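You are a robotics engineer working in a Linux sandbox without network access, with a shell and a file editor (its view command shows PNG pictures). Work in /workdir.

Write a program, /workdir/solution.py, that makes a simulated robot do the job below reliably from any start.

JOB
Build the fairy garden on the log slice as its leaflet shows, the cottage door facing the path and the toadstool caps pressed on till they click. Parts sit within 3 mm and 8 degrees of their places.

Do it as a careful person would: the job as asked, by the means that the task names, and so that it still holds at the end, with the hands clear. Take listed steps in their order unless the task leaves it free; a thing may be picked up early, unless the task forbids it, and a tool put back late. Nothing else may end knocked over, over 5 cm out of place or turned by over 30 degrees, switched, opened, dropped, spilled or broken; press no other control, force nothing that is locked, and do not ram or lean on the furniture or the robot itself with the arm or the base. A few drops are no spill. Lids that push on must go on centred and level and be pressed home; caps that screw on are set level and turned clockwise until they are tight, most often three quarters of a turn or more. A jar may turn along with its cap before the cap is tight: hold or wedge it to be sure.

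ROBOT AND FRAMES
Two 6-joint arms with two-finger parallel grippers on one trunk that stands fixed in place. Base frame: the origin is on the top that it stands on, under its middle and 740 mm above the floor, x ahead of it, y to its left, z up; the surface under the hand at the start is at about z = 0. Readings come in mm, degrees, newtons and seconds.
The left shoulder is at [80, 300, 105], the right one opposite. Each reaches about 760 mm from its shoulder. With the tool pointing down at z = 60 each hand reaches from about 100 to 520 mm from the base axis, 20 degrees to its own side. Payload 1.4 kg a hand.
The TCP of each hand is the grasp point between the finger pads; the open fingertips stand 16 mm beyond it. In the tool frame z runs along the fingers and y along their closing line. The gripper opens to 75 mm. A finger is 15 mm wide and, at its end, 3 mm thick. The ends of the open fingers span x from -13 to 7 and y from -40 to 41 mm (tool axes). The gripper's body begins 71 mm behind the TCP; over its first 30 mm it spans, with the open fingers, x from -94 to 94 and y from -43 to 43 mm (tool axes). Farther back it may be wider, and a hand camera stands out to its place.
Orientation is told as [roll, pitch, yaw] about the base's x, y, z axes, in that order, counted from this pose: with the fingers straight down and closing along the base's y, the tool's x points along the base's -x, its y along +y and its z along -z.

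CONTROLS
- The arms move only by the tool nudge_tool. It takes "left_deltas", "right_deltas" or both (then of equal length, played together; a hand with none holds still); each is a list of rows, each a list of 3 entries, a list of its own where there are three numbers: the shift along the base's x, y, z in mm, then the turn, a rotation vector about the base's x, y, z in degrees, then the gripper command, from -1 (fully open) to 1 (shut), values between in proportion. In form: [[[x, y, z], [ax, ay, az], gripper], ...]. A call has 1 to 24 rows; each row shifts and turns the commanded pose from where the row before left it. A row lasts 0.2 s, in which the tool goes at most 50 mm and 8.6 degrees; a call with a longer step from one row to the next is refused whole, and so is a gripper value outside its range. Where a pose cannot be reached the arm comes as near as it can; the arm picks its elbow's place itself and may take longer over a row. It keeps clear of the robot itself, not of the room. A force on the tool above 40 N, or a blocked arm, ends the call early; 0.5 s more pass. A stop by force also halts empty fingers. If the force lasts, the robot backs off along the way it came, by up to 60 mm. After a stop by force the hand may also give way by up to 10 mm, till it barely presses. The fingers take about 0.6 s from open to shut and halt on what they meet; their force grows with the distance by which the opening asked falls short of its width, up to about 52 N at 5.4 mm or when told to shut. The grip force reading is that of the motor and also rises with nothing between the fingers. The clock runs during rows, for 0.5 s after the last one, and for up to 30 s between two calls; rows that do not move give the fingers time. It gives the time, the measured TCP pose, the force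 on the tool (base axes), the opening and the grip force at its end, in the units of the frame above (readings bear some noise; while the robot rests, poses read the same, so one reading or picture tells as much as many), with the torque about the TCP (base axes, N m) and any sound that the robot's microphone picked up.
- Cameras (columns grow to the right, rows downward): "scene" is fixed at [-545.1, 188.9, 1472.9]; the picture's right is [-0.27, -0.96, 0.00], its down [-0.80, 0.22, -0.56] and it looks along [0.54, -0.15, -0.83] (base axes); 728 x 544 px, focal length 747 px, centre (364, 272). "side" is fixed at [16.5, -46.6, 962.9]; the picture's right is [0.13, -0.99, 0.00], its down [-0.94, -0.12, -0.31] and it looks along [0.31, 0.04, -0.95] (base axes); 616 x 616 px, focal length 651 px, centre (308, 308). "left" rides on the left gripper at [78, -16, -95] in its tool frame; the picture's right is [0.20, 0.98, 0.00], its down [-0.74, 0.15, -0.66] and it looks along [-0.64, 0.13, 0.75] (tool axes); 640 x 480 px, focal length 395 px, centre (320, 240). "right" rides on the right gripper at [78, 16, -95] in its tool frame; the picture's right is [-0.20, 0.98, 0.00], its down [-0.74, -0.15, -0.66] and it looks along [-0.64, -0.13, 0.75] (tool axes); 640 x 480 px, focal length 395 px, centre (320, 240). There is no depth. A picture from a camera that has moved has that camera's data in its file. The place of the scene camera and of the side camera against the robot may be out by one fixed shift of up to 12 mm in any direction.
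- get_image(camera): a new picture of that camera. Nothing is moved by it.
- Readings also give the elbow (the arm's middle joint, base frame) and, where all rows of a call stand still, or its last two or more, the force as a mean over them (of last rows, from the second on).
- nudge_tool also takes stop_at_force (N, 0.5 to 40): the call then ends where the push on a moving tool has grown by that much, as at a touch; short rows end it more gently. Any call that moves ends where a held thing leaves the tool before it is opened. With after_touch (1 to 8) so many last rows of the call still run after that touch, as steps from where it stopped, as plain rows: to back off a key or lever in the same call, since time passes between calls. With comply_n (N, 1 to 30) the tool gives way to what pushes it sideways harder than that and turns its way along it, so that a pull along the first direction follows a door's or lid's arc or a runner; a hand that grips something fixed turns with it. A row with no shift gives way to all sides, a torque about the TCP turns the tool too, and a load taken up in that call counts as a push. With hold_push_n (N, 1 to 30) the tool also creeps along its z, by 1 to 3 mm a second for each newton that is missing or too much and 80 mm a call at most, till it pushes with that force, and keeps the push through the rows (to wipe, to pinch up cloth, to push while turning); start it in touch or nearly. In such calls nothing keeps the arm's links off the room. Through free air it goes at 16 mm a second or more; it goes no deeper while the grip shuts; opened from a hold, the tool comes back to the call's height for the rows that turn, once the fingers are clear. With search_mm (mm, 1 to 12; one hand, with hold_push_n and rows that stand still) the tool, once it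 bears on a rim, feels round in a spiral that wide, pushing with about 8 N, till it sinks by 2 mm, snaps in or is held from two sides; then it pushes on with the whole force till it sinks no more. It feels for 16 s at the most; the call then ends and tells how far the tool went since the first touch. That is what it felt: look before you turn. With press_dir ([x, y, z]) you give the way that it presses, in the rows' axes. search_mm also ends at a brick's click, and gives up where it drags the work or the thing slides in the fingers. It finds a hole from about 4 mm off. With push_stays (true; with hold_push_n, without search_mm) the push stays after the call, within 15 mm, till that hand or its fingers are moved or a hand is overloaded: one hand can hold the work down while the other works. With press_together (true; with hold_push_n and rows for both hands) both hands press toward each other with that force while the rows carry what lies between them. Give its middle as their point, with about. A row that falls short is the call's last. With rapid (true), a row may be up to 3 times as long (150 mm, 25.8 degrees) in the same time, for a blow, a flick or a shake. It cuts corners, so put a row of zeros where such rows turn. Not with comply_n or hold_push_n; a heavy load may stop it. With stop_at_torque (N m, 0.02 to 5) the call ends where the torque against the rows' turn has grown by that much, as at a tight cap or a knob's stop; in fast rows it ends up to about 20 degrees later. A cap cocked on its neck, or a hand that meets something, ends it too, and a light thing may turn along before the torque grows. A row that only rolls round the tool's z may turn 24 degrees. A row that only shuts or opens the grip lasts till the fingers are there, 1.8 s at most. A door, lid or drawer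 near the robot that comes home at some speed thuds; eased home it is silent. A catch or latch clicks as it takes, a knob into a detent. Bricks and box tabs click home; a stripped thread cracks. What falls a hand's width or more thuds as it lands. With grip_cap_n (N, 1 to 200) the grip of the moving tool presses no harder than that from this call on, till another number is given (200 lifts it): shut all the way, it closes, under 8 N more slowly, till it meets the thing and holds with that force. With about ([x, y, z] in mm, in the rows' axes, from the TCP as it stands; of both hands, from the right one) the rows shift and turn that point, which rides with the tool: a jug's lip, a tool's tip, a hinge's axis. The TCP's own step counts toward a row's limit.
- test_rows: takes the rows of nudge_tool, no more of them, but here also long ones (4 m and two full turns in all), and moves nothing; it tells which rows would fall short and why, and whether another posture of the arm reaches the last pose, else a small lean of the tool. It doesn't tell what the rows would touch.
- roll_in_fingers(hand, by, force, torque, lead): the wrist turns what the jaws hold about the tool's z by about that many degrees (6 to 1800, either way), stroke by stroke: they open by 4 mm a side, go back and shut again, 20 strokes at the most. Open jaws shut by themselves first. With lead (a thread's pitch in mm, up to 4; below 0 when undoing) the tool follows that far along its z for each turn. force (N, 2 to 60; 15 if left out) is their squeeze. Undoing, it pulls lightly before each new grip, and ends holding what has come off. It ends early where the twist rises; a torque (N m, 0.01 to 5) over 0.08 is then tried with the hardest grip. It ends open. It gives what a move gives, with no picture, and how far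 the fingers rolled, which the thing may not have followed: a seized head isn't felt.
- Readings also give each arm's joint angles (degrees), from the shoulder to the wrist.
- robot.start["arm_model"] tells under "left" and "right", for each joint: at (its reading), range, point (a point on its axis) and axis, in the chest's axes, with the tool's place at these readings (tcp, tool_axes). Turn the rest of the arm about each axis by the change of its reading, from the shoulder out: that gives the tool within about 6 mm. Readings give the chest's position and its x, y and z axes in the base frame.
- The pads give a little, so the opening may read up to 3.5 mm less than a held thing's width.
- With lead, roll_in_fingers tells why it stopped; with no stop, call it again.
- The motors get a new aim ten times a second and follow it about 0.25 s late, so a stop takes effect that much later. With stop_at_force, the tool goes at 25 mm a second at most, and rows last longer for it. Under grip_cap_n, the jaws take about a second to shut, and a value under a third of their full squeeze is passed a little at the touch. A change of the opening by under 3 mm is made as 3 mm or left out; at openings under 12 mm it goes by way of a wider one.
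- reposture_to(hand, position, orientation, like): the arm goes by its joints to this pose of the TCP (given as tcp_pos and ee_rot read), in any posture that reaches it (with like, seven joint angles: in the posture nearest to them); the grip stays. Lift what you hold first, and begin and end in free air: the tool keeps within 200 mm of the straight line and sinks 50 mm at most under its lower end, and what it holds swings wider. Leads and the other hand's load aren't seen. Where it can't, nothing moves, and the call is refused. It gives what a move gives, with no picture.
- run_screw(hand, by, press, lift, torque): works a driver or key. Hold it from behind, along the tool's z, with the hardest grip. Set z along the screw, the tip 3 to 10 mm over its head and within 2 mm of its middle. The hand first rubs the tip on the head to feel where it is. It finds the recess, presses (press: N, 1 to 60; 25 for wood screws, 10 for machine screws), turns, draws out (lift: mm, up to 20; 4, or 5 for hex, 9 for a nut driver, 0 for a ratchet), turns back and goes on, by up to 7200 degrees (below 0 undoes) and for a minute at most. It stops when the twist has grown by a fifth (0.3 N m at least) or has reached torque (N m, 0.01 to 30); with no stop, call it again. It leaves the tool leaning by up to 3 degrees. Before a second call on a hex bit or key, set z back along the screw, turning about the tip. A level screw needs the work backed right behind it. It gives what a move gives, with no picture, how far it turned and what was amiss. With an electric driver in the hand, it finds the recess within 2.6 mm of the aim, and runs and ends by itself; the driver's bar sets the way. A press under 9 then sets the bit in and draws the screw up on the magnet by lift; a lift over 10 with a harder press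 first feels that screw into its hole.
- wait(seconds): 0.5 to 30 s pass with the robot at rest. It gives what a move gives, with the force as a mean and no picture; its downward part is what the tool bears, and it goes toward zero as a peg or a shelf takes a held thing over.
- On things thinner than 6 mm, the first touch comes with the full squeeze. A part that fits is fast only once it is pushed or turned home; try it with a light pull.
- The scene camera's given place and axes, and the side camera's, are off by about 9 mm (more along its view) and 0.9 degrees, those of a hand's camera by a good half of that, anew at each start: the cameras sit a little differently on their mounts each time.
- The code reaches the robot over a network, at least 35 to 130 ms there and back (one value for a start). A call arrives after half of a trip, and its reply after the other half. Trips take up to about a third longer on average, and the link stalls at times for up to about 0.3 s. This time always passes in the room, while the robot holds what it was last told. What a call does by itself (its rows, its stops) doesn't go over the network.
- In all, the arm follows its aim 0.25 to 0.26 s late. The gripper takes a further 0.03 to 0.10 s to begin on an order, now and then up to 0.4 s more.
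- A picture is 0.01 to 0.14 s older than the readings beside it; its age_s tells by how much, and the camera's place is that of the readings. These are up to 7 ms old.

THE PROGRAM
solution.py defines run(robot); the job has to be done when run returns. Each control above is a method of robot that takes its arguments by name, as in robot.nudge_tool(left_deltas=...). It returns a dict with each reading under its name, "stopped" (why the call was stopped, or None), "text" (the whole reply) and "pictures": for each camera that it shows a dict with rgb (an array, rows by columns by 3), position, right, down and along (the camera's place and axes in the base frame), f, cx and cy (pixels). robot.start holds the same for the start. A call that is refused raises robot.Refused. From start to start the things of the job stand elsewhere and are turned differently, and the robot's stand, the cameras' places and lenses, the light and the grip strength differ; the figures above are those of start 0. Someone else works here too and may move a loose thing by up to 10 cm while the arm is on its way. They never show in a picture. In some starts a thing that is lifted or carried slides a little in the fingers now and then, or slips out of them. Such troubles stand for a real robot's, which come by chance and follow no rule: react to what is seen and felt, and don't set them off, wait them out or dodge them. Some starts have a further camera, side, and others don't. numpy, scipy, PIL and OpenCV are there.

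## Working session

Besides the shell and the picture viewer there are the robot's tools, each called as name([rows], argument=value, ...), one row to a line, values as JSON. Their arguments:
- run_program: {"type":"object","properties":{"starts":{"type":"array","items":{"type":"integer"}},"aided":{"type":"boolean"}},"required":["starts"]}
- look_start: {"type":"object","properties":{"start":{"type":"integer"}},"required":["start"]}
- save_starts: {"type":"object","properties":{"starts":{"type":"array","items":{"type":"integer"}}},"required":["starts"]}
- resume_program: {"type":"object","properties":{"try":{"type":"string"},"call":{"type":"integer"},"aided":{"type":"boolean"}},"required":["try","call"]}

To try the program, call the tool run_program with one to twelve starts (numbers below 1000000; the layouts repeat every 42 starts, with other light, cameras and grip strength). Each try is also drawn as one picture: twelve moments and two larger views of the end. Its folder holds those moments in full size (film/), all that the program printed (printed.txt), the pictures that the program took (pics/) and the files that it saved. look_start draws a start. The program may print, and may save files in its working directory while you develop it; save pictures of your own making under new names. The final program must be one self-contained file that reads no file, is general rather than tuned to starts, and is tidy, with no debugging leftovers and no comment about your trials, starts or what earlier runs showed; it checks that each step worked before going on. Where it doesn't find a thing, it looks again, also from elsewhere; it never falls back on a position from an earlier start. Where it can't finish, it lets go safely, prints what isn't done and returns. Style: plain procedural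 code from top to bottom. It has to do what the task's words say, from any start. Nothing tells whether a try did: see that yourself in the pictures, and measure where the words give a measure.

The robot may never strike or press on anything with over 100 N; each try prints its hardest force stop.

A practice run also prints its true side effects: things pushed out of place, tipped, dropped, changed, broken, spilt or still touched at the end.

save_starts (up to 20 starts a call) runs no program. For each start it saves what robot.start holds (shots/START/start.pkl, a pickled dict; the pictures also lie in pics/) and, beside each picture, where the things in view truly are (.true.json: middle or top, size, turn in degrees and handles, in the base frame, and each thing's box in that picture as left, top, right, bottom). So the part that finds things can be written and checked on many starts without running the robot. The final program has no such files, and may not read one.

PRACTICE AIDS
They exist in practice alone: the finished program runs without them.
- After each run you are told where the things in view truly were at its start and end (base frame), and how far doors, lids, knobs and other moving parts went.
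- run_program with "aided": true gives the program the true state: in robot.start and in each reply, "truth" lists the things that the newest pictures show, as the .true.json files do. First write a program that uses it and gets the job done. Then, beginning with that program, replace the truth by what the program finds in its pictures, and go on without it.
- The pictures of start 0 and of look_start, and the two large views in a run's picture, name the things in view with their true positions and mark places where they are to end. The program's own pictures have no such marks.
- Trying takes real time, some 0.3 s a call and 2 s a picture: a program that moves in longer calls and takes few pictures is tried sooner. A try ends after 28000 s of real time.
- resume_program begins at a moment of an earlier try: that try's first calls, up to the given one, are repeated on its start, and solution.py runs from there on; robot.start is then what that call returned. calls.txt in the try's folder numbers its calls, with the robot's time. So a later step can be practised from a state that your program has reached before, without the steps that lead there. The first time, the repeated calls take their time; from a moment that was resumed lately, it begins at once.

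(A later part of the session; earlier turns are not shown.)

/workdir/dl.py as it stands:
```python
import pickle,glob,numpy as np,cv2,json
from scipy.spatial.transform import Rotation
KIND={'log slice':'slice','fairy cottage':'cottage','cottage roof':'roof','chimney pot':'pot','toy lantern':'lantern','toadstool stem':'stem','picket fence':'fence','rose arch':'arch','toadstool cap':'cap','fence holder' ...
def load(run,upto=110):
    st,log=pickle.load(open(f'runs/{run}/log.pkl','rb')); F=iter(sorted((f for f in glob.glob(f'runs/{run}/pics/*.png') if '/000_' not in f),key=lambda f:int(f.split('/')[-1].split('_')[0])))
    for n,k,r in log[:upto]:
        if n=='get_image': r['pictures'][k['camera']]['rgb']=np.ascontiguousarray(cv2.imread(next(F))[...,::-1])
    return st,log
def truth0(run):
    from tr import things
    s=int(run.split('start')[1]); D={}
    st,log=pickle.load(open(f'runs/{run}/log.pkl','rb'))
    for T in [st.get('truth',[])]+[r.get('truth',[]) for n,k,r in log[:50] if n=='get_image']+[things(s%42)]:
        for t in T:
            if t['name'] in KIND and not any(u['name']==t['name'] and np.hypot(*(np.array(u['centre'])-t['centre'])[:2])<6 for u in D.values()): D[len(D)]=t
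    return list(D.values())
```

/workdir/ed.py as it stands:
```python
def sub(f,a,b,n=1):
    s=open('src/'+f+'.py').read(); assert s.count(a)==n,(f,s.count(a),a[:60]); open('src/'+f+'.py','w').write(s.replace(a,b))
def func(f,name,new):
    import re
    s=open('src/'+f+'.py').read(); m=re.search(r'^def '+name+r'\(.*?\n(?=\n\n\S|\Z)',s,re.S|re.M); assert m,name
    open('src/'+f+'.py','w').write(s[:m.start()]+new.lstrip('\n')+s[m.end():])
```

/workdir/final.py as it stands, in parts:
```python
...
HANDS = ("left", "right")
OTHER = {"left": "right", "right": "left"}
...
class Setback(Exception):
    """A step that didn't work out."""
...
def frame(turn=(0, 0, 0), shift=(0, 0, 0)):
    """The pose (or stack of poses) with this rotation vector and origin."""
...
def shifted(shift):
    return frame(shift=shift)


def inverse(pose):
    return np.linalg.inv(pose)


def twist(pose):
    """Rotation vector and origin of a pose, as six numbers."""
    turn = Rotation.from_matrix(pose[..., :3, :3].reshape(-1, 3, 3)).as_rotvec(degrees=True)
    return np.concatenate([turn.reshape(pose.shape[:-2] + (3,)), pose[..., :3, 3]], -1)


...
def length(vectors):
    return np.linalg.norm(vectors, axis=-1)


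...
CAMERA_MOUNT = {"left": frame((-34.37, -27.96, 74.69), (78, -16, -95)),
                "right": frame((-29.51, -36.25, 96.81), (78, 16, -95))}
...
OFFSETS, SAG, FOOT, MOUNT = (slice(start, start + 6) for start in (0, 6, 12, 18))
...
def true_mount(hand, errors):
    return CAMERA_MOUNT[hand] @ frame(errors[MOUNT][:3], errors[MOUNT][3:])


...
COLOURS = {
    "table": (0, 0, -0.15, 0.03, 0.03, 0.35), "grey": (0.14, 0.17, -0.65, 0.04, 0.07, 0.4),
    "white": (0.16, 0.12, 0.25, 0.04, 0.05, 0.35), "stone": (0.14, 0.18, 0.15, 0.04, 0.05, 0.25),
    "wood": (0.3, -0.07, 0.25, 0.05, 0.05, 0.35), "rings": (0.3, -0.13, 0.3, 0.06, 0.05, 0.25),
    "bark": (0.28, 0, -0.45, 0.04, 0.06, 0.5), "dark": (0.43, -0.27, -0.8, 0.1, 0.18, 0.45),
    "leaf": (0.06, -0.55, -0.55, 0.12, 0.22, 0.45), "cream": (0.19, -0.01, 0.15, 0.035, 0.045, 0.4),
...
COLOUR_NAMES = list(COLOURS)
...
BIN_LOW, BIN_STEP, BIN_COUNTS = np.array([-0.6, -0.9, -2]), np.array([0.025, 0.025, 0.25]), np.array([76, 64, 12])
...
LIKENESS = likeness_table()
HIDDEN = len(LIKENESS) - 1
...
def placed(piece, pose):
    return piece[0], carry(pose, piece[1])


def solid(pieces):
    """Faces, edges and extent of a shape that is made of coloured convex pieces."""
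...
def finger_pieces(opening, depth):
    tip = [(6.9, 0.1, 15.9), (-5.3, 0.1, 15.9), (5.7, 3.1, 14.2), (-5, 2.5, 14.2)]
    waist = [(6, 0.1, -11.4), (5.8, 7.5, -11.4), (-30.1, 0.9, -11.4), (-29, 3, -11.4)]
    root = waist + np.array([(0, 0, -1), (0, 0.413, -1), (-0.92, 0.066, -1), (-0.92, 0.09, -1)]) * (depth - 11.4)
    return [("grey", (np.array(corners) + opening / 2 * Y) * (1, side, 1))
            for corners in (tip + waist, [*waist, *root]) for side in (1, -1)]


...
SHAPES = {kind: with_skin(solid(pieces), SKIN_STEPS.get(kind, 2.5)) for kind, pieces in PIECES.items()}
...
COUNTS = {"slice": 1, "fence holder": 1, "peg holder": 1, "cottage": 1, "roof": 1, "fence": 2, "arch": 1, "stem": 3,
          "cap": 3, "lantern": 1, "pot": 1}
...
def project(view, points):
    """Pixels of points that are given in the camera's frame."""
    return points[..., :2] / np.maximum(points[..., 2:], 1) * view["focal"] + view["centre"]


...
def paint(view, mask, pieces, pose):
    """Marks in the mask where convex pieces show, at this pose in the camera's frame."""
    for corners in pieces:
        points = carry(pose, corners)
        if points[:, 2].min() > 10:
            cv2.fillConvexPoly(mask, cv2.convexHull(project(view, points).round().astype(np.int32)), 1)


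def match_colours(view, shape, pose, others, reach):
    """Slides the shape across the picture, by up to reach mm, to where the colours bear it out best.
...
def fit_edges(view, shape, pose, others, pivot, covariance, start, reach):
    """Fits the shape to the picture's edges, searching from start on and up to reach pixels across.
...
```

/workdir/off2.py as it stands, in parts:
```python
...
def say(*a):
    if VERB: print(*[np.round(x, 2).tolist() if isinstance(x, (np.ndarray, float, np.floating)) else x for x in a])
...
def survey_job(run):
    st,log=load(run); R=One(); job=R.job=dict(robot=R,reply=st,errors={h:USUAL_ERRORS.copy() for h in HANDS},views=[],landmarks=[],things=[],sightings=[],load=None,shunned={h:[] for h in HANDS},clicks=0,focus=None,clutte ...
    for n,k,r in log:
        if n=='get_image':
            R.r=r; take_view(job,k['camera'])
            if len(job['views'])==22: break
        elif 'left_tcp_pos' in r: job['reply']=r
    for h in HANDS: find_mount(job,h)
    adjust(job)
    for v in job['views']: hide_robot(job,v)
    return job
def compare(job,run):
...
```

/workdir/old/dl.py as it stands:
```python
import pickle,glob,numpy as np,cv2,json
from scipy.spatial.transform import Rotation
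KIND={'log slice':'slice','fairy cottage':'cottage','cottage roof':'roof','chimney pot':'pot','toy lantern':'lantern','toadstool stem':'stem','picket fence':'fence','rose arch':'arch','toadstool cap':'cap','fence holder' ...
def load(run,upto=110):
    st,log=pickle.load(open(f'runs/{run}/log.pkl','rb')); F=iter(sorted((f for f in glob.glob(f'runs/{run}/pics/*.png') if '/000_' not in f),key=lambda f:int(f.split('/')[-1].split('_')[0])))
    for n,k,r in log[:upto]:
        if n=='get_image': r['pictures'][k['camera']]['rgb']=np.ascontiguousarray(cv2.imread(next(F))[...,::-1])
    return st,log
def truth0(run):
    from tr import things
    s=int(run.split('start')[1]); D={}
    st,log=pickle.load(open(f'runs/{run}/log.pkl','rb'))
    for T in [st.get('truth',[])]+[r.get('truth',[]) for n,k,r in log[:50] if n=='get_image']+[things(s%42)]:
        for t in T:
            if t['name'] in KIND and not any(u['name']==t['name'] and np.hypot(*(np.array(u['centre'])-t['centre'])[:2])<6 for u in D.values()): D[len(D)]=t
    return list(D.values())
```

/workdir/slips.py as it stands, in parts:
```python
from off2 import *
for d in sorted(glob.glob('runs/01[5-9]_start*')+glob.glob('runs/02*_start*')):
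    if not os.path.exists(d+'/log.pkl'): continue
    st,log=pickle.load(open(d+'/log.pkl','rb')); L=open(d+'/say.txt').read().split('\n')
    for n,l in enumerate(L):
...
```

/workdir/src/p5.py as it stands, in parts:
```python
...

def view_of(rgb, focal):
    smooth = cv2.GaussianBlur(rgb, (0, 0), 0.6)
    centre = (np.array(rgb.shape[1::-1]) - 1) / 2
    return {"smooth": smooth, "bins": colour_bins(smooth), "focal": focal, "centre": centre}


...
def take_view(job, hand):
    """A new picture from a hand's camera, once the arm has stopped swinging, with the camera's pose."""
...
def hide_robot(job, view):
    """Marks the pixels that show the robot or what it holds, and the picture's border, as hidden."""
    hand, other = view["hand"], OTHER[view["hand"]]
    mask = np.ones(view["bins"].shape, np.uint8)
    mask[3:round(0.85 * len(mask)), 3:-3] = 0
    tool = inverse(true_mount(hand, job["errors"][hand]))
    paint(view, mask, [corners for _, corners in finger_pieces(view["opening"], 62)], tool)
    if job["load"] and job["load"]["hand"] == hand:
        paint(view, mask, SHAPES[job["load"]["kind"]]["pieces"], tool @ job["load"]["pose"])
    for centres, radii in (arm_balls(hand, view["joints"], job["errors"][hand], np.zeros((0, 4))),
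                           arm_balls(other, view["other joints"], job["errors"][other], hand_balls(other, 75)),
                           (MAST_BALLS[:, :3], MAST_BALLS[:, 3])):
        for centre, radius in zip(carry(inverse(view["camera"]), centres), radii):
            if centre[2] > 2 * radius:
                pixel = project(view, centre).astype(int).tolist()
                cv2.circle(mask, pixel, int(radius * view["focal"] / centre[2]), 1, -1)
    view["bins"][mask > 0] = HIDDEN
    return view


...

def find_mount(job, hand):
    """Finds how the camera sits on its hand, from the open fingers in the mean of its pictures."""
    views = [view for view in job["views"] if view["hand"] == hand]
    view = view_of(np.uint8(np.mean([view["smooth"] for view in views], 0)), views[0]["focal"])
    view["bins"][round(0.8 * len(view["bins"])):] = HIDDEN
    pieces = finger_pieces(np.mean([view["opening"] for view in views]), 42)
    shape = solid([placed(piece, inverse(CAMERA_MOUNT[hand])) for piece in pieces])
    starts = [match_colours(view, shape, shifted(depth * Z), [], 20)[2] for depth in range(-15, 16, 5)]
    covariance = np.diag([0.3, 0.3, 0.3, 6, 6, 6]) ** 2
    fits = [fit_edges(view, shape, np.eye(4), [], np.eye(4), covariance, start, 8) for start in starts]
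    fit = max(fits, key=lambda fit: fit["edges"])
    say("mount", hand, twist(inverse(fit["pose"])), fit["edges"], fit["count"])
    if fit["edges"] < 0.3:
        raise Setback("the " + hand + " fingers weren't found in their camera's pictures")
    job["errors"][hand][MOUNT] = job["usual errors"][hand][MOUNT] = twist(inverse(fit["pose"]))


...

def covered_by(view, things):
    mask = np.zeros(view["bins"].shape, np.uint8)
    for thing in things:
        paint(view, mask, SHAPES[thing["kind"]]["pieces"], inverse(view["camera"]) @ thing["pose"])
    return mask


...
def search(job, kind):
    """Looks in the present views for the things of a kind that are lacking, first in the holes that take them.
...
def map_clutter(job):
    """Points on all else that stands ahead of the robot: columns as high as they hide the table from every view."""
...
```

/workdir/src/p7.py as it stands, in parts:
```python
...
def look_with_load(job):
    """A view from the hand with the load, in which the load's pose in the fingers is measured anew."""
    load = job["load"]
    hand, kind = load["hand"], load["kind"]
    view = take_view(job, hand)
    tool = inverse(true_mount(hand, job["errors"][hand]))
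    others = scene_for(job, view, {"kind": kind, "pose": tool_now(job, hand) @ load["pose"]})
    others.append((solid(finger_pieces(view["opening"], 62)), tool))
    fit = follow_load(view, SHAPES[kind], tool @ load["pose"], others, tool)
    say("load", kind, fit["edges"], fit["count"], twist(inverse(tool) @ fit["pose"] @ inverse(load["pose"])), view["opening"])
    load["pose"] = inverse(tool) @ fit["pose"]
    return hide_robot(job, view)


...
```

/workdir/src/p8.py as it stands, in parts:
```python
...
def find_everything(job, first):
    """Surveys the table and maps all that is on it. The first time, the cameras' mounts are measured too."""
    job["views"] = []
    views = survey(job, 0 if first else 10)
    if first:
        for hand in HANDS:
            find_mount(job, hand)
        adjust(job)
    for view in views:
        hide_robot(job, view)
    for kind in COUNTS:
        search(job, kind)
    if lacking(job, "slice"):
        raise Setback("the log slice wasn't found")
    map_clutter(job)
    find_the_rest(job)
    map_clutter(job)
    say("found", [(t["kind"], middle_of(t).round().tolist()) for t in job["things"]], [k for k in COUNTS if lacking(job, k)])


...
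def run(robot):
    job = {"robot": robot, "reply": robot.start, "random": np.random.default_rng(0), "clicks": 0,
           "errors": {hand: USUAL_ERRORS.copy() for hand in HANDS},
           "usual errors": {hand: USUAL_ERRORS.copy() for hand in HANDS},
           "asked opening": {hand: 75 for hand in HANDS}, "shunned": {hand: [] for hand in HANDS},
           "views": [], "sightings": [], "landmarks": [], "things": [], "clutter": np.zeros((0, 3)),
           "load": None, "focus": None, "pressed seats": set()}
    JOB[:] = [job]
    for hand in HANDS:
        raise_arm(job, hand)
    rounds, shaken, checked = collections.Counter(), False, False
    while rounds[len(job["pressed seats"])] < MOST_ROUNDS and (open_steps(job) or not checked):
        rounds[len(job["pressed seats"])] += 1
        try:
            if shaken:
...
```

```bash
cd /workdir && python - <<'E'
from ed import *
func('p1b','colour_bins','''
def colour_features(smooth):
    return np.log(smooth + 6.0, dtype=np.float32) @ np.float32([[1, 0, 1 / 3], [-1, -1, 1 / 3], [0, 1, 1 / 3]])


def colour_bins(smooth, grey):
    """Each pixel's bin of colour space, counted from the table. The fingers' grey tells which pixels show that."""
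    features, expected = colour_features(smooth), grey - COLOURS["grey"][:3]
    few = features[::5, ::5].reshape(-1, 3)
    table = few[(length((few - expected)[:, :2]) < 0.1) & (few[:, 2] > expected[2] - 1.1)]
    lowest = np.median(np.vstack([table, np.tile(expected, (150, 1))]), 0) + BIN_LOW
    steps = np.clip((features - np.float32(lowest)) / np.float32(BIN_STEP), 0, BIN_COUNTS - 1).astype(np.uint16)
    return steps @ np.uint16([BIN_COUNTS[1] * BIN_COUNTS[2], BIN_COUNTS[2], 1])
''')
func('p5','view_of','''
def view_of(rgb, focal):
    return {"smooth": cv2.GaussianBlur(rgb, (0, 0), 0.6), "focal": focal, "centre": (np.array(rgb.shape[1::-1]) - 1) / 2}
''')
sub('p5','''    """Marks the pixels that show the robot or what it holds, and the picture's border, as hidden."""
    hand, other = view["hand"], OTHER[view["hand"]]
    mask = np.ones(view["bins"].shape, np.uint8)''','''    """Sorts a view's pixels by colour. Those on the robot, on its load and on the picture's border count as hidden."""
    hand, other = view["hand"], OTHER[view["hand"]]
    view["bins"] = colour_bins(view["smooth"], job["greys"][hand])
    mask = np.ones(view["bins"].shape, np.uint8)''')
func('p5','find_mount','''
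def study_camera(job, hand):
    """Finds a camera's colour cast and how it sits on its hand, from the dark fingers in the mean of its pictures."""
    views = [view for view in job["views"] if view["hand"] == hand]
    view = view_of(np.uint8(np.mean([view["smooth"] for view in views], 0)), views[0]["focal"])
    dark = cv2.threshold(view["smooth"][..., 1], 0, 1, cv2.THRESH_OTSU)[1] == 0
    job["greys"][hand] = np.median(colour_features(view["smooth"])[dark], 0)
    likeness = LIKENESS[:, COLOUR_NAMES.index("grey")]
    view["bins"] = np.where(dark, likeness.argmax(), likeness.argmin())
    view["bins"][round(0.8 * len(dark)):] = HIDDEN
    pieces = finger_pieces(np.mean([view["opening"] for view in views]), 42)
    shape = solid([placed(piece, inverse(CAMERA_MOUNT[hand])) for piece in pieces])
    starts = [match_colours(view, shape, shifted(depth * Z), [], 20)[2] for depth in range(-24, 25, 4)]
    covariance = np.diag([0.3, 0.3, 0.3, 6, 6, 6]) ** 2
    fits = [fit_edges(view, shape, np.eye(4), [], np.eye(4), covariance, start, 8) for start in starts]
    fit = max(fits, key=lambda fit: fit["edges"])
    say("mount", hand, job["greys"][hand], twist(inverse(fit["pose"])), fit["edges"], fit["count"])
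    if fit["edges"] < 0.3:
        raise Setback(f"the {hand} fingers weren't found in their camera's pictures")
    job["errors"][hand][MOUNT] = job["usual errors"][hand][MOUNT] = twist(inverse(fit["pose"]))
''')
sub('p8','find_mount(job, hand)','study_camera(job, hand)')
sub('p8',"The first time, the cameras' mounts are measured too.","The first time, the cameras are studied too.")
sub('p8','''"load": None, "focus": None,''','''"greys": {}, "load": None, "focus": None,''')
sub('p7','''    view = take_view(job, hand)
    tool = inverse''','''    view = take_view(job, hand)
    view["bins"] = colour_bins(view["smooth"], job["greys"][hand])
    tool = inverse''')
s=open('off2.py').read().replace('find_mount','study_camera').replace("clicks=0,","clicks=0,greys={},"); open('off2.py','w').write(s)
E
cat > t18.py <<'E'
import off2; from off2 import *
off2.VERB=False
runs=sorted({d.split('start')[1]:d[5:] for d in sorted(glob.glob('runs/01[5789]_start*')+glob.glob('runs/02*_start*'))}.values())[int(sys.argv[1])::2]
for run in runs:
    L=[]; off2.say=lambda *a:L.append(a)
    try: job=survey_job(run)
    except Exception as e: print(run,e); continue
    old=[l for l in open('runs/'+run+'/say.txt') if ' mount ' in l][:2]
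    old=[eval(l[l.index('['):l.index(']')+1]) for l in old]
    new=[a for a in L if a[0]=='mount']
    d=[abs(np.array(o)-a[3]).max() for o,a in zip(old,new)]
    tb=[]
    for h in HANDS:
        ex=job['greys'][h]-COLOURS['grey'][:3]; T=[]
        for v in job['views']:
            if v['hand']==h:
                few=colour_features(v['smooth'])[::5,::5].reshape(-1,3); T.append(few[(length((few-ex)[:,:2])<.1)&(few[:,2]>ex[2]-1.1)])
        tb.append(np.median(np.concatenate(T),0)-ex)
    print(run,np.round(d,2),np.round([a[4] for a in new],2),*tb,flush=True)
E
(python t18.py 0 > a.log 2>&1 & python t18.py 1 > b.log 2>&1; wait); cat a.log b.log | cut -c4-
```

```text
_start6 [0.08 0.03] [0.53 0.55] [ 0.   -0.01 -0.2 ] [-0.01 -0.01 -0.03]
_start0 [0.02 0.03] [0.54 0.55] [-0.   -0.01 -0.28] [-0.   -0.   -0.13]
_start11 [0.17 0.01] [0.55 0.56] [ 0.01 -0.01 -0.27] [-0.   -0.   -0.15]
_start15 [0.02 0.04] [0.56 0.55] [-0.   -0.01 -0.26] [-0.01 -0.01 -0.15]
_start2 [0.01 0.02] [0.56 0.6 ] [ 0.    0.   -0.21] [-0.01  0.01 -0.11]
_start4 [0.01 0.08] [0.54 0.54] [ 0.   -0.01 -0.19] [-0.   -0.02 -0.05]
_start8 [0.02 0.06] [0.52 0.53] [-0.   -0.01 -0.21] [-0.01 -0.   -0.05]
_start13 [0.03 0.02] [0.57 0.56] [ 0.   -0.01 -0.19] [-0.   -0.01 -0.06]
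_start17 [0.01 0.  ] [0.53 0.58] [ 0.   -0.   -0.19] [-0.   -0.01 -0.29]
_start21 [0.01 0.01] [0.55 0.53] [ 0.   -0.02 -0.19] [-0.01 -0.02 -0.1 ]
_start24 [0.02 0.02] [0.56 0.55] [-0.   -0.01 -0.19] [ 0.02  0.09 -0.65]
_start30 [0.01 0.04] [0.54 0.56] [-0.   -0.01 -0.14] [ 0.    0.04 -0.45]
_start41 [0.01 0.01] [0.53 0.55] [ 0.01 -0.01 -0.19] [ 0.01  0.01 -0.09]
_start25 [0.01 0.02] [0.57 0.56] [-0.   -0.   -0.24] [-0.   -0.01 -0.04]
_start29 [0.02 0.03] [0.59 0.52] [ 0.   -0.   -0.13] [-0.01 -0.01 -0.12]
_start32 [0.04 0.06] [0.5  0.53] [-0.   -0.01 -0.22] [-0.01 -0.01 -0.15]
_start36 [0.06 0.04] [0.55 0.55] [-0.   -0.01 -0.28] [-0.   -0.01 -0.14]
_start23 [0.09 0.02] [0.54 0.55] [ 0.   -0.   -0.11] [-0.01 -0.01 -0.05]
_start35 [0.01 0.08] [0.55 0.55] [-0.   -0.01 -0.21] [-0.02 -0.01 -0.16]
_start38 [0.02 0.01] [0.56 0.54] [-0.   -0.01 -0.22] [-0.01 -0.02 -0.13]
_start40 [0.01 0.02] [0.56 0.55] [ 0.01 -0.01 -0.1 ] [-0.01  0.01 -0.04]
_start48 [0.05 0.02] [0.55 0.53] [-0.   -0.01 -0.19] [-0.01 -0.01 -0.14]
_start83 [0.01 0.01] [0.57 0.55] [ 0.01  0.01 -0.21] [-0.   -0.01 -0.03]
_start420004 [19.14 14.37] [0.53 0.54] [ 0.   -0.02 -0.15] [ 0.   -0.02 -0.05]
_start420012 [0.02 0.01] [0.6  0.57] [ 0.   -0.01 -0.24] [-0.   -0.02 -0.13]
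_start420015 [0.02 0.03] [0.56 0.55] [-0.   -0.01 -0.19] [-0.01 -0.01 -0.09]
_start420018 [0.04 0.02] [0.55 0.55] [ 0.01 -0.01 -0.14] [-0.   -0.02 -0.09]
_start420021 [ 0.05 17.21] [0.57 0.59] [ 0.    0.   -0.11] [-0.01 -0.   -0.12]
_start420035 [0.01 0.02] [0.57 0.55] [-0.   -0.01 -0.19] [-0.01 -0.01 -0.09]
_start9 [0.01 0.02] [0.55 0.55] [ 0.01 -0.   -0.19] [ 0. -0.  0.]
_start10 [0.02 0.02] [0.58 0.53] [ 0.   -0.01 -0.15] [-0.   -0.01 -0.05]
_start12 [0.01 0.18] [0.55 0.59] [ 0.01  0.   -0.18] [ 0.   -0.01 -0.03]
_start19 [0.02 0.02] [0.53 0.56] [ 0.   -0.01 -0.11] [ 0.   -0.01  0.04]
_start3 [0.02 0.02] [0.53 0.54] [ 0.01 -0.01 -0.24] [-0.   -0.01 -0.13]
_start7 [0.03 0.03] [0.55 0.56] [ 0.01 -0.01 -0.24] [ 0.   -0.01 -0.12]
_start1 [0.03 0.01] [0.5  0.56] [ 0.01 -0.01 -0.11] [-0.   -0.02 -0.15]
_start16 [0.08 0.13] [0.55 0.53] [-0.   -0.01 -0.19] [ 0.   -0.01 -0.07]
_start18 [0.03 0.05] [0.56 0.54] [ 0.   -0.   -0.17] [-0.    0.   -0.04]
_start22 [0.03 0.02] [0.55 0.54] [ 0.   -0.   -0.21] [ 0.   -0.01 -0.02]
_start27 [ 0.01 11.34] [0.56 0.56] [ 0.01 -0.   -0.11] [ 0.01  0.   -0.08]
_start34 [0.02 0.01] [0.54 0.53] [ 0.   -0.01 -0.13] [-0.   -0.01 -0.01]
_start20 [0.03 0.12] [0.54 0.58] [ 0.01 -0.   -0.16] [ 0.   -0.01 -0.05]
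_start28 [0.18 0.02] [0.56 0.53] [ 0.   -0.01 -0.15] [ 0.   -0.02 -0.1 ]
_start31 [0.06 0.03] [0.52 0.55] [-0.01 -0.01 -0.13] [-0.01 -0.01 -0.02]
_start33 [0.01 0.02] [0.54 0.54] [-0.01 -0.02 -0.24] [ 0.   -0.01 -0.2 ]
_start14 [0.02 0.01] [0.49 0.55] [-0.   -0.02 -0.15] [ 0.    0.03 -0.39]
_start26 [0.01 0.01] [0.56 0.52] [-0.    0.   -0.12] [-0.01 -0.   -0.  ]
_start37 [0.03 0.05] [0.54 0.49] [ 0.01 -0.01 -0.1 ] [ 0.01 -0.02  0.03]
_start39 [0.06 0.21] [0.49 0.54] [ 0.01  0.   -0.11] [ 0.    0.01 -0.04]
_start47 [0.01 0.02] [0.51 0.55] [ 0.   -0.01 -0.18] [-0.   -0.01 -0.02]
_start51 [0.02 0.02] [0.57 0.52] [-0.   -0.01 -0.27] [-0.   -0.01 -0.29]
_start420003 [0.09 0.03] [0.52 0.56] [ 0.01 -0.   -0.18] [ 0.   -0.   -0.02]
_start420008 [0.03 0.01] [0.48 0.5 ] [ 0.   -0.01 -0.2 ] [-0.01 -0.02 -0.14]
_start420013 [0.02 0.01] [0.54 0.53] [ 0.   -0.01 -0.2 ] [-0.   -0.01 -0.08]
_start420016 [0.03 0.01] [0.54 0.52] [-0.   -0.01 -0.2 ] [-0.01 -0.02 -0.01]
_start420019 [0.07 0.01] [0.55 0.55] [-0.   -0.01 -0.19] [-0.01 -0.   -0.08]
_start420027 [0.01 0.03] [0.47 0.56] [ 0.   -0.01 -0.15] [-0.   -0.01 -0.02]
```

```bash
cd /workdir && cat > t19.py <<'E'
import off2; from off2 import *
off2.VERB=False
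ims=[]
for run in ('018_start24','018_start30'):
    job=survey_job(run); h='right'; ex=job['greys'][h]-COLOURS['grey'][:3]
    row=[];row2=[]
    for v in job['views'][11:]:
        F=colour_features(v['smooth']); m=(length((F-ex)[...,:2])<.1)&(F[...,2]>ex[2]-1.1)
        print(m.mean().round(2),np.median(F[m],0)-ex,end=' | ')
        row.append(cv2.resize(v['smooth'],(240,180),interpolation=3)); row2.append(cv2.resize(np.uint8(np.where(m[...,None],v['smooth'],(255,0,255))),(240,180),interpolation=3))
    print(); ims+=[np.hstack(row[:6]),np.hstack(row2[:6])]
cv2.imwrite('v/a.png',np.vstack(ims)[...,::-1])
E
python t19.py
```

```text
0.24 [ 0.01  0.09 -0.66] | 0.12 [ 0.01  0.09 -0.62] | 0.26 [ 0.02  0.09 -0.58] | 0.16 [ 0.01  0.09 -0.65] | 0.19 [ 0.01  0.09 -0.67] | 0.23 [ 0.01  0.09 -0.69] | 0.23 [ 0.01  0.09 -0.69] | 0.35 [ 0.02  0.09 -0.64] | 0.4 [ 0.02  0.09 -0.6 ] | 0.34 [ 0.02  0.09 -0.67] | 0.22 [ 0.01  0.09 -0.63] | 
0.24 [-0.    0.04 -0.39] | 0.12 [-0.01  0.05 -0.45] | 0.35 [-0.    0.04 -0.5 ] | 0.15 [-0.01  0.05 -0.44] | 0.19 [-0.01  0.05 -0.38] | 0.24 [-0.    0.04 -0.41] | 0.25 [-0.    0.04 -0.48] | 0.42 [ 0.01  0.03 -0.49] | 0.57 [ 0.01  0.03 -0.49] | 0.38 [ 0.01  0.03 -0.44] | 0.24 [-0.01  0.05 -0.35] | 
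```

View /workdir/v/a.png

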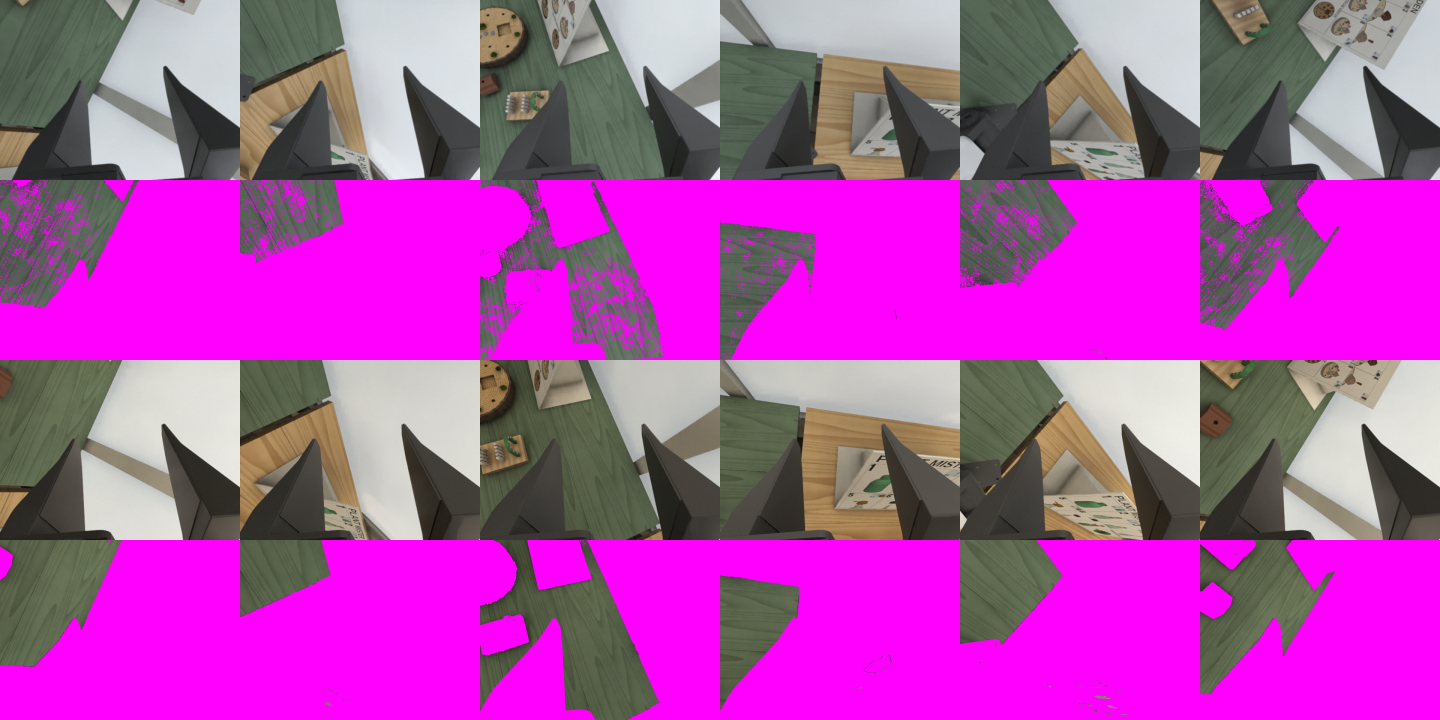

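```bash
cd /workdir && python - <<'E'
from ed import *
func('p5','study_camera','''
def study_camera(job, hand):
    """Finds a camera's colour cast and how it sits on its hand, from the grey fingers in the mean of its pictures."""
    views = [view for view in job["views"] if view["hand"] == hand]
    view = view_of(np.uint8(np.mean([view["smooth"] for view in views], 0)), views[0]["focal"])
    pieces = finger_pieces(np.mean([view["opening"] for view in views]), 42)
    shape = solid([placed(piece, inverse(CAMERA_MOUNT[hand])) for piece in pieces])
    features, likeness = colour_features(view["smooth"]), LIKENESS[:, COLOUR_NAMES.index("grey")]
    fingers = mask_of(view, [(shape["pieces"], np.eye(4))])
    job["greys"][hand] = np.median(features[cv2.erode(fingers, np.ones((25, 25))) > 0], 0)
    dark = features[..., 2] < (job["greys"][hand][2] + np.median(features[fingers == 0, 2])) / 2
    view["bins"] = np.where(dark, likeness.argmax(), likeness.argmin())
    view["bins"][round(0.8 * len(dark)):] = HIDDEN
    starts = [match_colours(view, shape, shifted(depth * Z), [], 20)[2] for depth in range(-24, 25, 4)]
    covariance = np.diag([0.3, 0.3, 0.3, 6, 6, 6]) ** 2
    fits = [fit_edges(view, shape, np.eye(4), [], np.eye(4), covariance, start, 8) for start in starts]
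    fit = max(fits, key=lambda fit: fit["edges"])
    say("mount", hand, job["greys"][hand], twist(inverse(fit["pose"])), fit["edges"], fit["count"])
    if fit["edges"] < 0.3:
        raise Setback(f"the {hand} fingers weren't found in their camera's pictures")
    job["errors"][hand][MOUNT] = job["usual errors"][hand][MOUNT] = twist(inverse(fit["pose"]))
''')
func('p3','paint','''
def mask_of(view, scene):
    """Where the (shape, pose) pairs show in a view. Poses are in the camera's frame."""
    mask = np.zeros(view["smooth"].shape[:2], np.uint8)
    for points in (carry(pose, corners) for shape, pose in scene for corners in shape["pieces"]):
        if points[:, 2].min() > 10:
            cv2.fillConvexPoly(mask, cv2.convexHull(project(view, points).round().astype(np.int32)), 1)
    return mask
''')
sub('p5','mask_of(view, [(shape["pieces"], np.eye(4))])','mask_of(view, [(shape, np.eye(4))])')
sub('p5','''    view["bins"] = colour_bins(view["smooth"], job["greys"][hand])
    mask = np.ones(view["bins"].shape, np.uint8)
    mask[3:round(0.85 * len(mask)), 3:-3] = 0
    tool = inverse(true_mount(hand, job["errors"][hand]))
    paint(view, mask, [corners for _, corners in finger_pieces(view["opening"], 62)], tool)
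    if job["load"] and job["load"]["hand"] == hand:
        paint(view, mask, SHAPES[job["load"]["kind"]]["pieces"], tool @ job["load"]["pose"])
''','''    tool = inverse(true_mount(hand, job["errors"][hand]))
    in_hand = [(solid(finger_pieces(view["opening"], 62)), tool)]
    if job["load"] and job["load"]["hand"] == hand:
        in_hand.append((SHAPES[job["load"]["kind"]], tool @ job["load"]["pose"]))
    mask = mask_of(view, in_hand)
    mask[:3] = mask[round(0.85 * len(mask)):] = mask[:, :3] = mask[:, -3:] = 1
''')
sub('p5','''    view["bins"][mask > 0] = HIDDEN
    return view''','''    view["bins"] = np.where(mask, HIDDEN, colour_bins(view["smooth"], job["greys"][hand]))
    return view''')
func('p5','covered_by','''
def covered_by(view, things):
    return mask_of(view, [(SHAPES[thing["kind"]], inverse(view["camera"]) @ thing["pose"]) for thing in things])
''')
E
grep -n "paint(" src/p*.py | grep -v "p2a\|p3a"; sed -i 's/print(run,np.round/print(run[9:],np.round/' t18.py
(python t18.py 0 > a.log 2>&1 & python t18.py 1 > b.log 2>&1; wait); cat a.log b.log | tr -s ' ' | paste - - | cut -c1-170
```

```text
6 [0.08 0.04] [0.53 0.55] [ 0. -0.01 -0.18] [-0.01 -0.01 -0.02]	0 [0.01 0.02] [0.54 0.55] [ 0. -0.01 -0.29] [-0. 0.01 -0.14]
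11 [0.17 0.03] [0.55 0.56] [ 0.01 0. -0.22] [-0. -0. -0.16]	15 [0.03 0.01] [0.56 0.55] [-0. -0.01 -0.22] [-0.01 -0.01 -0.17]
2 [0.02 0.01] [0.56 0.6 ] [ 0. 0. -0.15] [-0.01 0.01 -0.11]	4 [0.02 0.02] [0.54 0.54] [ 0. -0.01 -0.17] [-0.01 -0.01 -0.05]
8 [0.03 0.06] [0.52 0.53] [-0. -0.01 -0.22] [-0.01 -0. -0.06]	13 [0.02 0.02] [0.56 0.56] [ 0. -0. -0.11] [-0. -0.01 -0.03]
17 [0.01 0.01] [0.53 0.58] [-0. 0. -0.05] [-0. -0.02 -0.29]	21 [0.01 0.01] [0.55 0.53] [ 0. -0.02 -0.11] [-0.01 -0.01 -0.1 ]
24 [0.02 0.02] [0.56 0.56] [-0.01 -0. -0.04] [-0. -0.01 -0.21]	30 [0.09 0.03] [0.54 0.56] [-0. -0.01 -0.04] [-0.01 -0.01 -0.24]
41 [0.04 0.02] [0.53 0.55] [ 0.01 -0.01 -0.19] [ 0.01 0.01 -0.01]	25 [0.01 0.02] [0.57 0.56] [-0. -0. -0.24] [-0. -0.01 -0.09]
29 [0.02 0.04] [0.59 0.52] [ 0.01 -0. -0.08] [-0.01 0.01 -0.09]	32 [0.03 0.03] [0.5 0.53] [-0. -0.01 -0.23] [-0.01 0. -0.17]
36 [0.01 0.04] [0.55 0.55] [-0. -0.01 -0.24] [-0.01 -0.01 -0.2 ]	23 [0.09 0.02] [0.54 0.55] [0. 0.01 0.01] [-0.01 -0.01 -0.07]
35 [0.01 0.01] [0.55 0.55] [-0. -0.01 -0.23] [-0.02 -0.01 -0.16]	38 [0.01 0.01] [0.56 0.54] [-0. -0.01 -0.16] [-0.01 -0.01 -0.14]
40 [0.03 0.04] [0.56 0.55] [ 0.01 0.01 -0.05] [-0.01 0.01 -0.04]	48 [0.06 0.03] [0.55 0.53] [-0. 0. -0.05] [-0.01 -0.01 -0.16]
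83 [0.01 0.08] [0.57 0.55] [ 0.01 -0.01 -0.16] [-0.01 0. 0.03]	420004 [19.13 14.36] [0.53 0.54] [-0. -0.01 -0.14] [ 0. -0.01 -0.06]
420012 [0.02 0.02] [0.6 0.57] [-0. -0.01 -0.21] [-0. -0. -0.15]	420015 [0.03 0.02] [0.56 0.55] [-0. -0.01 -0.14] [-0.01 -0.01 -0.12]
420018 [0.01 0.03] [0.55 0.55] [ 0.02 -0.01 -0.02] [-0. 0.03 -0.11]	420021 [ 0.05 17.22] [0.57 0.59] [ 0. 0.01 -0.08] [-0.01 -0. -0.15]
420035 [0.01 0.02] [0.57 0.55] [-0. -0.01 -0.22] [-0.01 -0.01 -0.1 ]	9 [0.01 0.01] [0.56 0.55] [ 0.01 -0. -0.12] [0. 0.01 0.07]
10 [0.03 0.03] [0.58 0.53] [ 0. 0.01 -0.09] [-0. -0. -0.07]	12 [0.03 0.04] [0.55 0.59] [ 0.01 0. -0.11] [ 0. -0.01 -0.03]
19 [0.01 0.02] [0.53 0.56] [ 0.02 -0.01 -0.02] [ 0.01 -0.01 0.01]	3 [0.02 0.01] [0.53 0.54] [ 0.01 -0.01 -0.12] [-0. -0.01 -0.11]
7 [0.03 0.04] [0.55 0.56] [ 0.01 0.01 -0.18] [ 0. 0. -0.11]	1 [0.04 0.01] [0.51 0.56] [ 0.01 -0.01 -0.04] [-0. -0.02 -0.15]
16 [0.11 0.16] [0.55 0.53] [-0. -0.01 -0.2 ] [ 0. -0.01 -0.08]	18 [0.03 0.04] [0.56 0.54] [ 0.01 0. -0.11] [-0. 0.01 -0.04]
22 [0.03 0.03] [0.55 0.54] [ 0. 0. -0.06] [ 0. -0. -0.03]	27 [ 0.01 11.34] [0.56 0.56] [ 0.01 0. -0.12] [ 0.01 0. -0.12]
34 [0.02 0.01] [0.54 0.53] [ 0.01 -0.01 -0.02] [-0. -0. 0.02]	20 [0.02 0.12] [0.55 0.58] [ 0.01 0. -0.13] [ 0. -0. -0.09]
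28 [0.17 0.02] [0.57 0.53] [ 0. -0.01 -0.16] [-0. -0.02 -0.12]	31 [0.04 0.02] [0.52 0.55] [ 0.01 -0. 0.04] [-0.01 -0.01 -0.04]
33 [0.01 0.03] [0.54 0.54] [ 0.01 -0.01 -0.29] [ 0. -0.01 -0.22]	14 [0.01 0.01] [0.49 0.55] [-0. -0.01 -0.15] [ 0. -0.02 -0.21]
26 [0.01 0.01] [0.56 0.53] [ 0.01 0.01 -0.01] [-0.01 -0. -0. ]	37 [0.03 0.03] [0.54 0.49] [ 0.02 -0.01 -0.09] [ 0.02 -0.02 0.02]
39 [0.06 0.03] [0.49 0.54] [ 0.01 0. -0.1 ] [-0.01 0.01 -0.02]	47 [0.06 0.02] [0.51 0.55] [ 0. -0.01 -0.21] [-0. -0. -0.04]
51 [0.02 0.04] [0.57 0.52] [-0. -0.01 -0.27] [-0. 0.01 -0.25]	420003 [0.09 0.02] [0.52 0.56] [ 0.01 0.01 -0.18] [ 0. -0. -0.04]
420008 [0.05 0.02] [0.48 0.5 ] [ 0. -0.01 -0.21] [-0.01 -0. -0.16]	420013 [0.02 0.03] [0.54 0.53] [ 0. -0.01 -0.11] [-0. -0.01 -0.1 ]
420016 [0.08 0.03] [0.54 0.52] [ 0. -0.01 -0.13] [-0.01 -0.01 -0. ]	420019 [0.03 0.01] [0.55 0.55] [-0. -0.01 -0.22] [-0.01 -0. -0.1 ]
420027 [0.04 0.04] [0.47 0.56] [ 0. -0.01 -0.16] [-0. -0.02 -0.07]	
```

```bash
cd /workdir && cat > t20.py <<'E'
import off2; from off2 import *
off2.VERB=False
for run in sys.argv[1:]:
    t0=time.time(); job=survey_job(run); Q=[]
    off2.say=lambda *a:Q.append(a)
    for k in COUNTS: search(job,k)
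    map_clutter(job)
    print(run,'%.0fs'%(time.time()-t0),len(job['sightings']),len(job['clutter']),len(job['bare cells']),compare(job,run),[(a[1][:5],round(float(a[3]),2)) for a in Q if a[0]=='confirm'],flush=True)
E
(python t20.py 022_start420004 022_start420008 > a.log 2>&1 & python t20.py 022_start420021 018_start24 > b.log 2>&1; wait); cat a.log b.log
```

```text
022_start420004 27s 95 18843 7159 ['gauge 10.2 1.24 err 0.8/1.4', 'MISS toadstool stem [166.0, 374.0, 8.0]'] [('slice', 0.71), ('fence', 0.5), ('peg h', 0.63), ('cotta', 0.74), ('roof', 0.57), ('fence', 0.44), ('fence', 0.41), ('arch', 0.35), ('stem', 0.49), ('stem', 0.5), ('stem', 0.2), ('cap', 0.52), ('cap', 0.48), ('cap', 0.51), ('lante', 0.69), ('pot', 0.57)]
022_start420008 29s 106 19420 7094 ['gauge 2.4 0.65 err 0.5/1.5', 'FALSE peg holder [247. 304.  10.]'] [('slice', 0.73), ('fence', 0.55), ('peg h', 0.79), ('cotta', 0.71), ('roof', 0.58), ('fence', 0.51), ('fence', 0.56), ('arch', 0.41), ('stem', 0.5), ('stem', 0.42), ('stem', 0.49), ('cap', 0.5), ('cap', 0.49), ('cap', 0.49), ('lante', 0.65), ('pot', 0.6)]
022_start420021 26s 93 24261 6650 ['gauge 2.0 0.17 err 0.5/1.0', 'FALSE fence holder [360.   7.  10.]', 'FALSE peg holder [235. 494.  10.]'] [('slice', 0.74), ('fence', 0.55), ('peg h', 0.73), ('cotta', 0.7), ('roof', 0.61), ('fence', 0.52), ('fence', 0.55), ('arch', 0.39), ('stem', 0.54), ('stem', 0.51), ('stem', 0.36), ('stem', 0.48), ('cap', 0.56), ('cap', 0.53), ('cap', 0.5), ('lante', 0.63), ('pot', 0.54)]
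018_start24 28s 117 15354 6137 ['gauge 5.2 0.52 err 0.7/1.2'] [('slice', 0.7), ('fence', 0.55), ('peg h', 0.74), ('cotta', 0.72), ('roof', 0.57), ('fence', 0.48), ('fence', 0.5), ('arch', 0.39), ('stem', 0.53), ('stem', 0.57), ('stem', 0.53), ('cap', 0.47), ('cap', 0.45), ('cap', 0.45), ('lante', 0.62), ('pot', 0.62)]
```

```bash
cd /workdir && for s in 420012 420015 420013; do echo == $s; grep " veto" runs/022_start$s/say.txt | sed -E 's/.*\]\] //' | sed -E 's/[-0-9.]+/N/g' | cut -c1-200 | sort | uniq -c | sort -rn | head -4; grep " veto" runs/022_start$s/say.txt | head -2 | cut -c1-700; done; grep -v " veto" runs/022_start420012/say.txt | grep -n "plan\|SETB\|travel" | sed -n 12,50p | cut -c1-200
```

```text
== 420012
    683 right hand would fall short: row N (row N: the arm would meet the other arm; short by N mm and N degrees; no clear posture reaches the last pose from here)
    487 left hand would fall short: row N (row N: the arm would meet the robot's body; short by N mm and N degrees; no clear posture reaches the last pose from here; it does with the tool turned by [N, N, N] 
    171 right hand would fall short: row N, N (row N: the arm would meet the other arm; short by N mm and N degrees; no clear posture reaches the last pose from here)
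     13 right hand would fall short: row N, N, N (row N: the arm would meet the other arm; short by N mm and N degrees; no clear posture reaches the last pose from here)
288 422s veto left [[63.44, 45.74, 43.31, 64.67, 95.06, 22.17], [51.08, 25.51, 61.22, 69.83, 102.66, 17.87], [18.55, -30.59, 136.08, 78.83, 86.84, 15.65]] left hand would fall short: row 24 (row 24: the arm would meet the robot's body; short by 4.0 mm and 0.0 degrees; no clear posture reaches the last pose from here; it does with the tool turned by [30.0, -2.0, -3.0] degrees about the base axes)
290 422s veto left [[63.44, 45.74, 43.31, 64.67, 95.06, 22.17], [30.52, -5.52, 99.5, 65.09, 89.81, 17.36], [18.55, -30.59, 136.08, 78.83, 86.84, 15.65]] left hand would fall short: row 24 (row 24: the arm would meet the robot's body; short by 4.0 mm and 1.0 degrees; no clear posture reaches the last pose from here; it does with the tool turned by [30.0, -2.0, -3.0] degrees about the base axes)
== 420015
    211 left hand would fall short: row N (row N: the arm would meet the other arm; short by N mm and N degrees; no clear posture reaches the last pose from here; it does with the tool turned by [N, N, N] deg
    146 left hand would fall short: row N, N (row N: the arm would meet the other arm; short by N mm and N degrees; no clear posture reaches the last pose from here; it does with the tool turned by [N, N, N] 
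     49 left hand would fall short: row N, N, N (row N: the arm would meet the other arm; short by N mm and N degrees; no clear posture reaches the last pose from here; it does with the tool turned by [N, N, 
     32 left hand would fall short: row N (row N: the arm would meet the other arm; short by N mm and N degrees; no clear posture reaches the last pose from here)
99 188s veto left [[80.39, 25.04, 58.8, 69.8, 93.89, -110.09], [98.1, 24.58, 72.19, 59.23, 123.14, -100.32]] left hand would fall short: row 23, 24 (row 23: the arm would meet the other arm; short by 4.0 mm and 1.0 degrees; no clear posture reaches the last pose from here; it does with the tool turned by [-4.0, -14.0, 5.0] degrees about the base axes)
100 188s veto left [[80.39, 25.04, 58.8, 69.8, 93.89, -110.09], [98.1, 25.75, 64.72, 65.53, 123.14, -100.32]] left hand would fall short: row 21, 22, 23, 24 (row 21: the arm would meet the other arm; short by 3.0 mm and 1.0 degrees; no clear posture reaches the last pose from here; it does with the tool turned by [-12.0, -9.0, -3.0] degrees about the base axes)
== 420013
    182 left hand would fall short: row N (row N: the arm would meet the robot's body; short by N mm and N degrees; no clear posture reaches the last pose from here; it does with the tool turned by [N, N, N] 
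     21 left hand would fall short: row N, N (row N: the arm would meet the robot's body; short by N mm and N degrees; no clear posture reaches the last pose from here; it does with the tool turned by [N, N, 
      1 left hand would fall short: row N, N, N, N, N (row N: the arm would meet the robot's body; short by N mm and N degrees; no clear posture reaches the last pose from here; it does with the tool turned b
156 256s veto left [[-21.41, -34.88, 94.97, 80.01, 88.95, -0.77], [14.51, -29.9, 139.55, 75.13, 88.53, 30.17]] left hand would fall short: row 24 (row 24: the arm would meet the robot's body; short by 9.0 mm and 2.0 degrees; no clear posture reaches the last pose from here; it does with the tool turned by [-4.0, 14.0, 0.0] degrees about the base axes)
158 256s veto left [[-21.41, -34.88, 94.97, 80.01, 88.95, -0.77], [-21.41, -34.91, 94.98, 80.01, 89.22, -0.77], [14.51, -29.9, 139.55, 75.13, 88.53, 30.17]] left hand would fall short: row 24 (row 24: the arm would meet the robot's body; short by 10.0 mm and 2.0 degrees; no clear posture reaches the last pose from here; it does with the tool turned by [-4.0, 14.0, 0.0] degrees about the base axes)
98:137 232s travel right [[10.0, -25.0, 135.0, 66.0, 78.0, -75.0]]
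105:149 248s travel right [[48.0, 10.0, 88.0, 70.0, 83.0, -27.0]]
131:170 271s plan [355.82, 210.9, 17.05] left 0.65 16.5 18.0 [0.0, 0.0, 0.0] True
132:172 274s travel right [[-20.0, -35.0, 95.0, 80.0, 90.0, 0.0]]
133:174 279s travel left [[17.0, 2.0, 113.0, 42.0, 90.0, 3.0]]
140:186 293s travel left [[60.0, 26.0, 56.0, 74.0, 89.0, 5.0]]
166:208 318s plan [328.64, 108.64, 23.5] left 0.69 16 12.0 [0.0, 0.0, 0.0] True
167:211 325s travel left [[48.0, 18.0, 71.0, 65.0, 94.0, 6.0], [36.0, 11.0, 101.0, 51.0, 87.0, -5.0]]
174:225 340s travel left [[65.0, 5.0, 75.0, 60.0, 85.0, -7.0], [67.0, 44.0, 45.0, 73.0, 87.0, -4.0]]
201:248 368s plan [53.77, 136.64, 23.5] left 1.0 16 21.0 [0.0, 0.0, 0.0] True
202:250 375s travel left [[94.0, -36.0, 139.0, 52.0, 96.0, 20.0]]
209:263 389s travel left [[72.0, 12.0, 75.0, 67.0, 96.0, 12.0], [64.0, 46.0, 44.0, 65.0, 95.0, 22.0]]
235:285 415s plan [108.16, 264.36, 23.5] left 5.51 15 -9.0 [0.0, 0.0, 0.0] True
236:764 422s SETBACK the left arm found no free way
237:766 498s travel left [[-20.0, -35.0, 95.0, 80.0, 90.0, 0.0]]
238:769 506s travel right [[70.0, 34.0, 47.0, 76.0, 67.0, 110.0]]
239:774 516s travel right [[67.0, 21.0, 89.0, 38.0, 60.0, 101.0]]
240:802 519s travel right [[80.0, 25.0, 49.0, 68.0, 79.0, -75.0], [95.0, 33.0, 53.0, 71.0, 108.0, -101.0]]
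247:807 536s plan [108.16, 264.36, 23.5] left 5.57 15 -9.0 [0.0, 0.0, 0.0] True
248:809 542s travel right [[-20.0, -35.0, 95.0, 80.0, 90.0, 0.0]]
249:1003 553s travel left [[27.0, -24.0, 130.0, 79.0, 86.0, 10.0], [19.0, -31.0, 136.0, 79.0, 87.0, 16.0]]
251:1007 584s SETBACK the stem isn't where it was
252:1009 586s travel left [[-20.0, -35.0, 95.0, 80.0, 90.0, 0.0]]
253:1011 589s travel right [[68.0, 35.0, 60.0, 63.0, 62.0, 110.0]]
254:1016 598s travel right [[95.0, 24.0, 78.0, 48.0, 108.0, -92.0]]
255:1023 612s travel right [[83.0, -0.0, 90.0, 22.0, 90.0, -25.0], [76.0, -0.0, 111.0, 24.0, 77.0, 108.0]]
263:1028 626s plan [108.16, 264.36, 23.5] left 7.41 16 -5.89 [11.0, 0.0, 0.0] True
264:1030 634s travel right [[-20.0, -35.0, 95.0, 80.0, 90.0, 0.0]]
265:1316 641s travel left [[37.0, -32.0, 134.0, 79.0, 99.0, 41.0], [33.0, -29.0, 138.0, 77.0, 95.0, 32.0]]
267:1321 686s SETBACK a move of the left hand ended early: out of reach
268:1323 688s travel left [[-20.0, -35.0, 95.0, 80.0, 90.0, 0.0]]
269:1325 692s travel right [[70.0, 41.0, 47.0, 73.0, 66.0, 105.0]]
270:1331 702s travel right [[89.0, 28.0, 57.0, 64.0, 88.0, 15.0], [98.0, 22.0, 82.0, 45.0, 114.0, -100.0]]
271:1339 717s travel right [[68.0, 19.0, 89.0, 38.0, 62.0, 107.0], [68.0, 20.0, 93.0, 33.0, 62.0, 107.0]]
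277:1345 732s plan [107.52, 265.25, 23.5] left 9.04 15 -9.0 [0.0, 0.0, 0.0] True
278:1347 741s travel right [[-20.0, -35.0, 95.0, 80.0, 90.0, 0.0]]
279:1384 749s travel left [[12.0, -24.0, 130.0, 84.0, 87.0, 19.0], [18.0, -31.0, 136.0, 79.0, 87.0, 16.0]]
282:1389 760s SETBACK a move of the left hand ended early: out of reach
283:1391 761s travel left [[-20.0, -35.0, 95.0, 80.0, 90.0, 0.0]]
```

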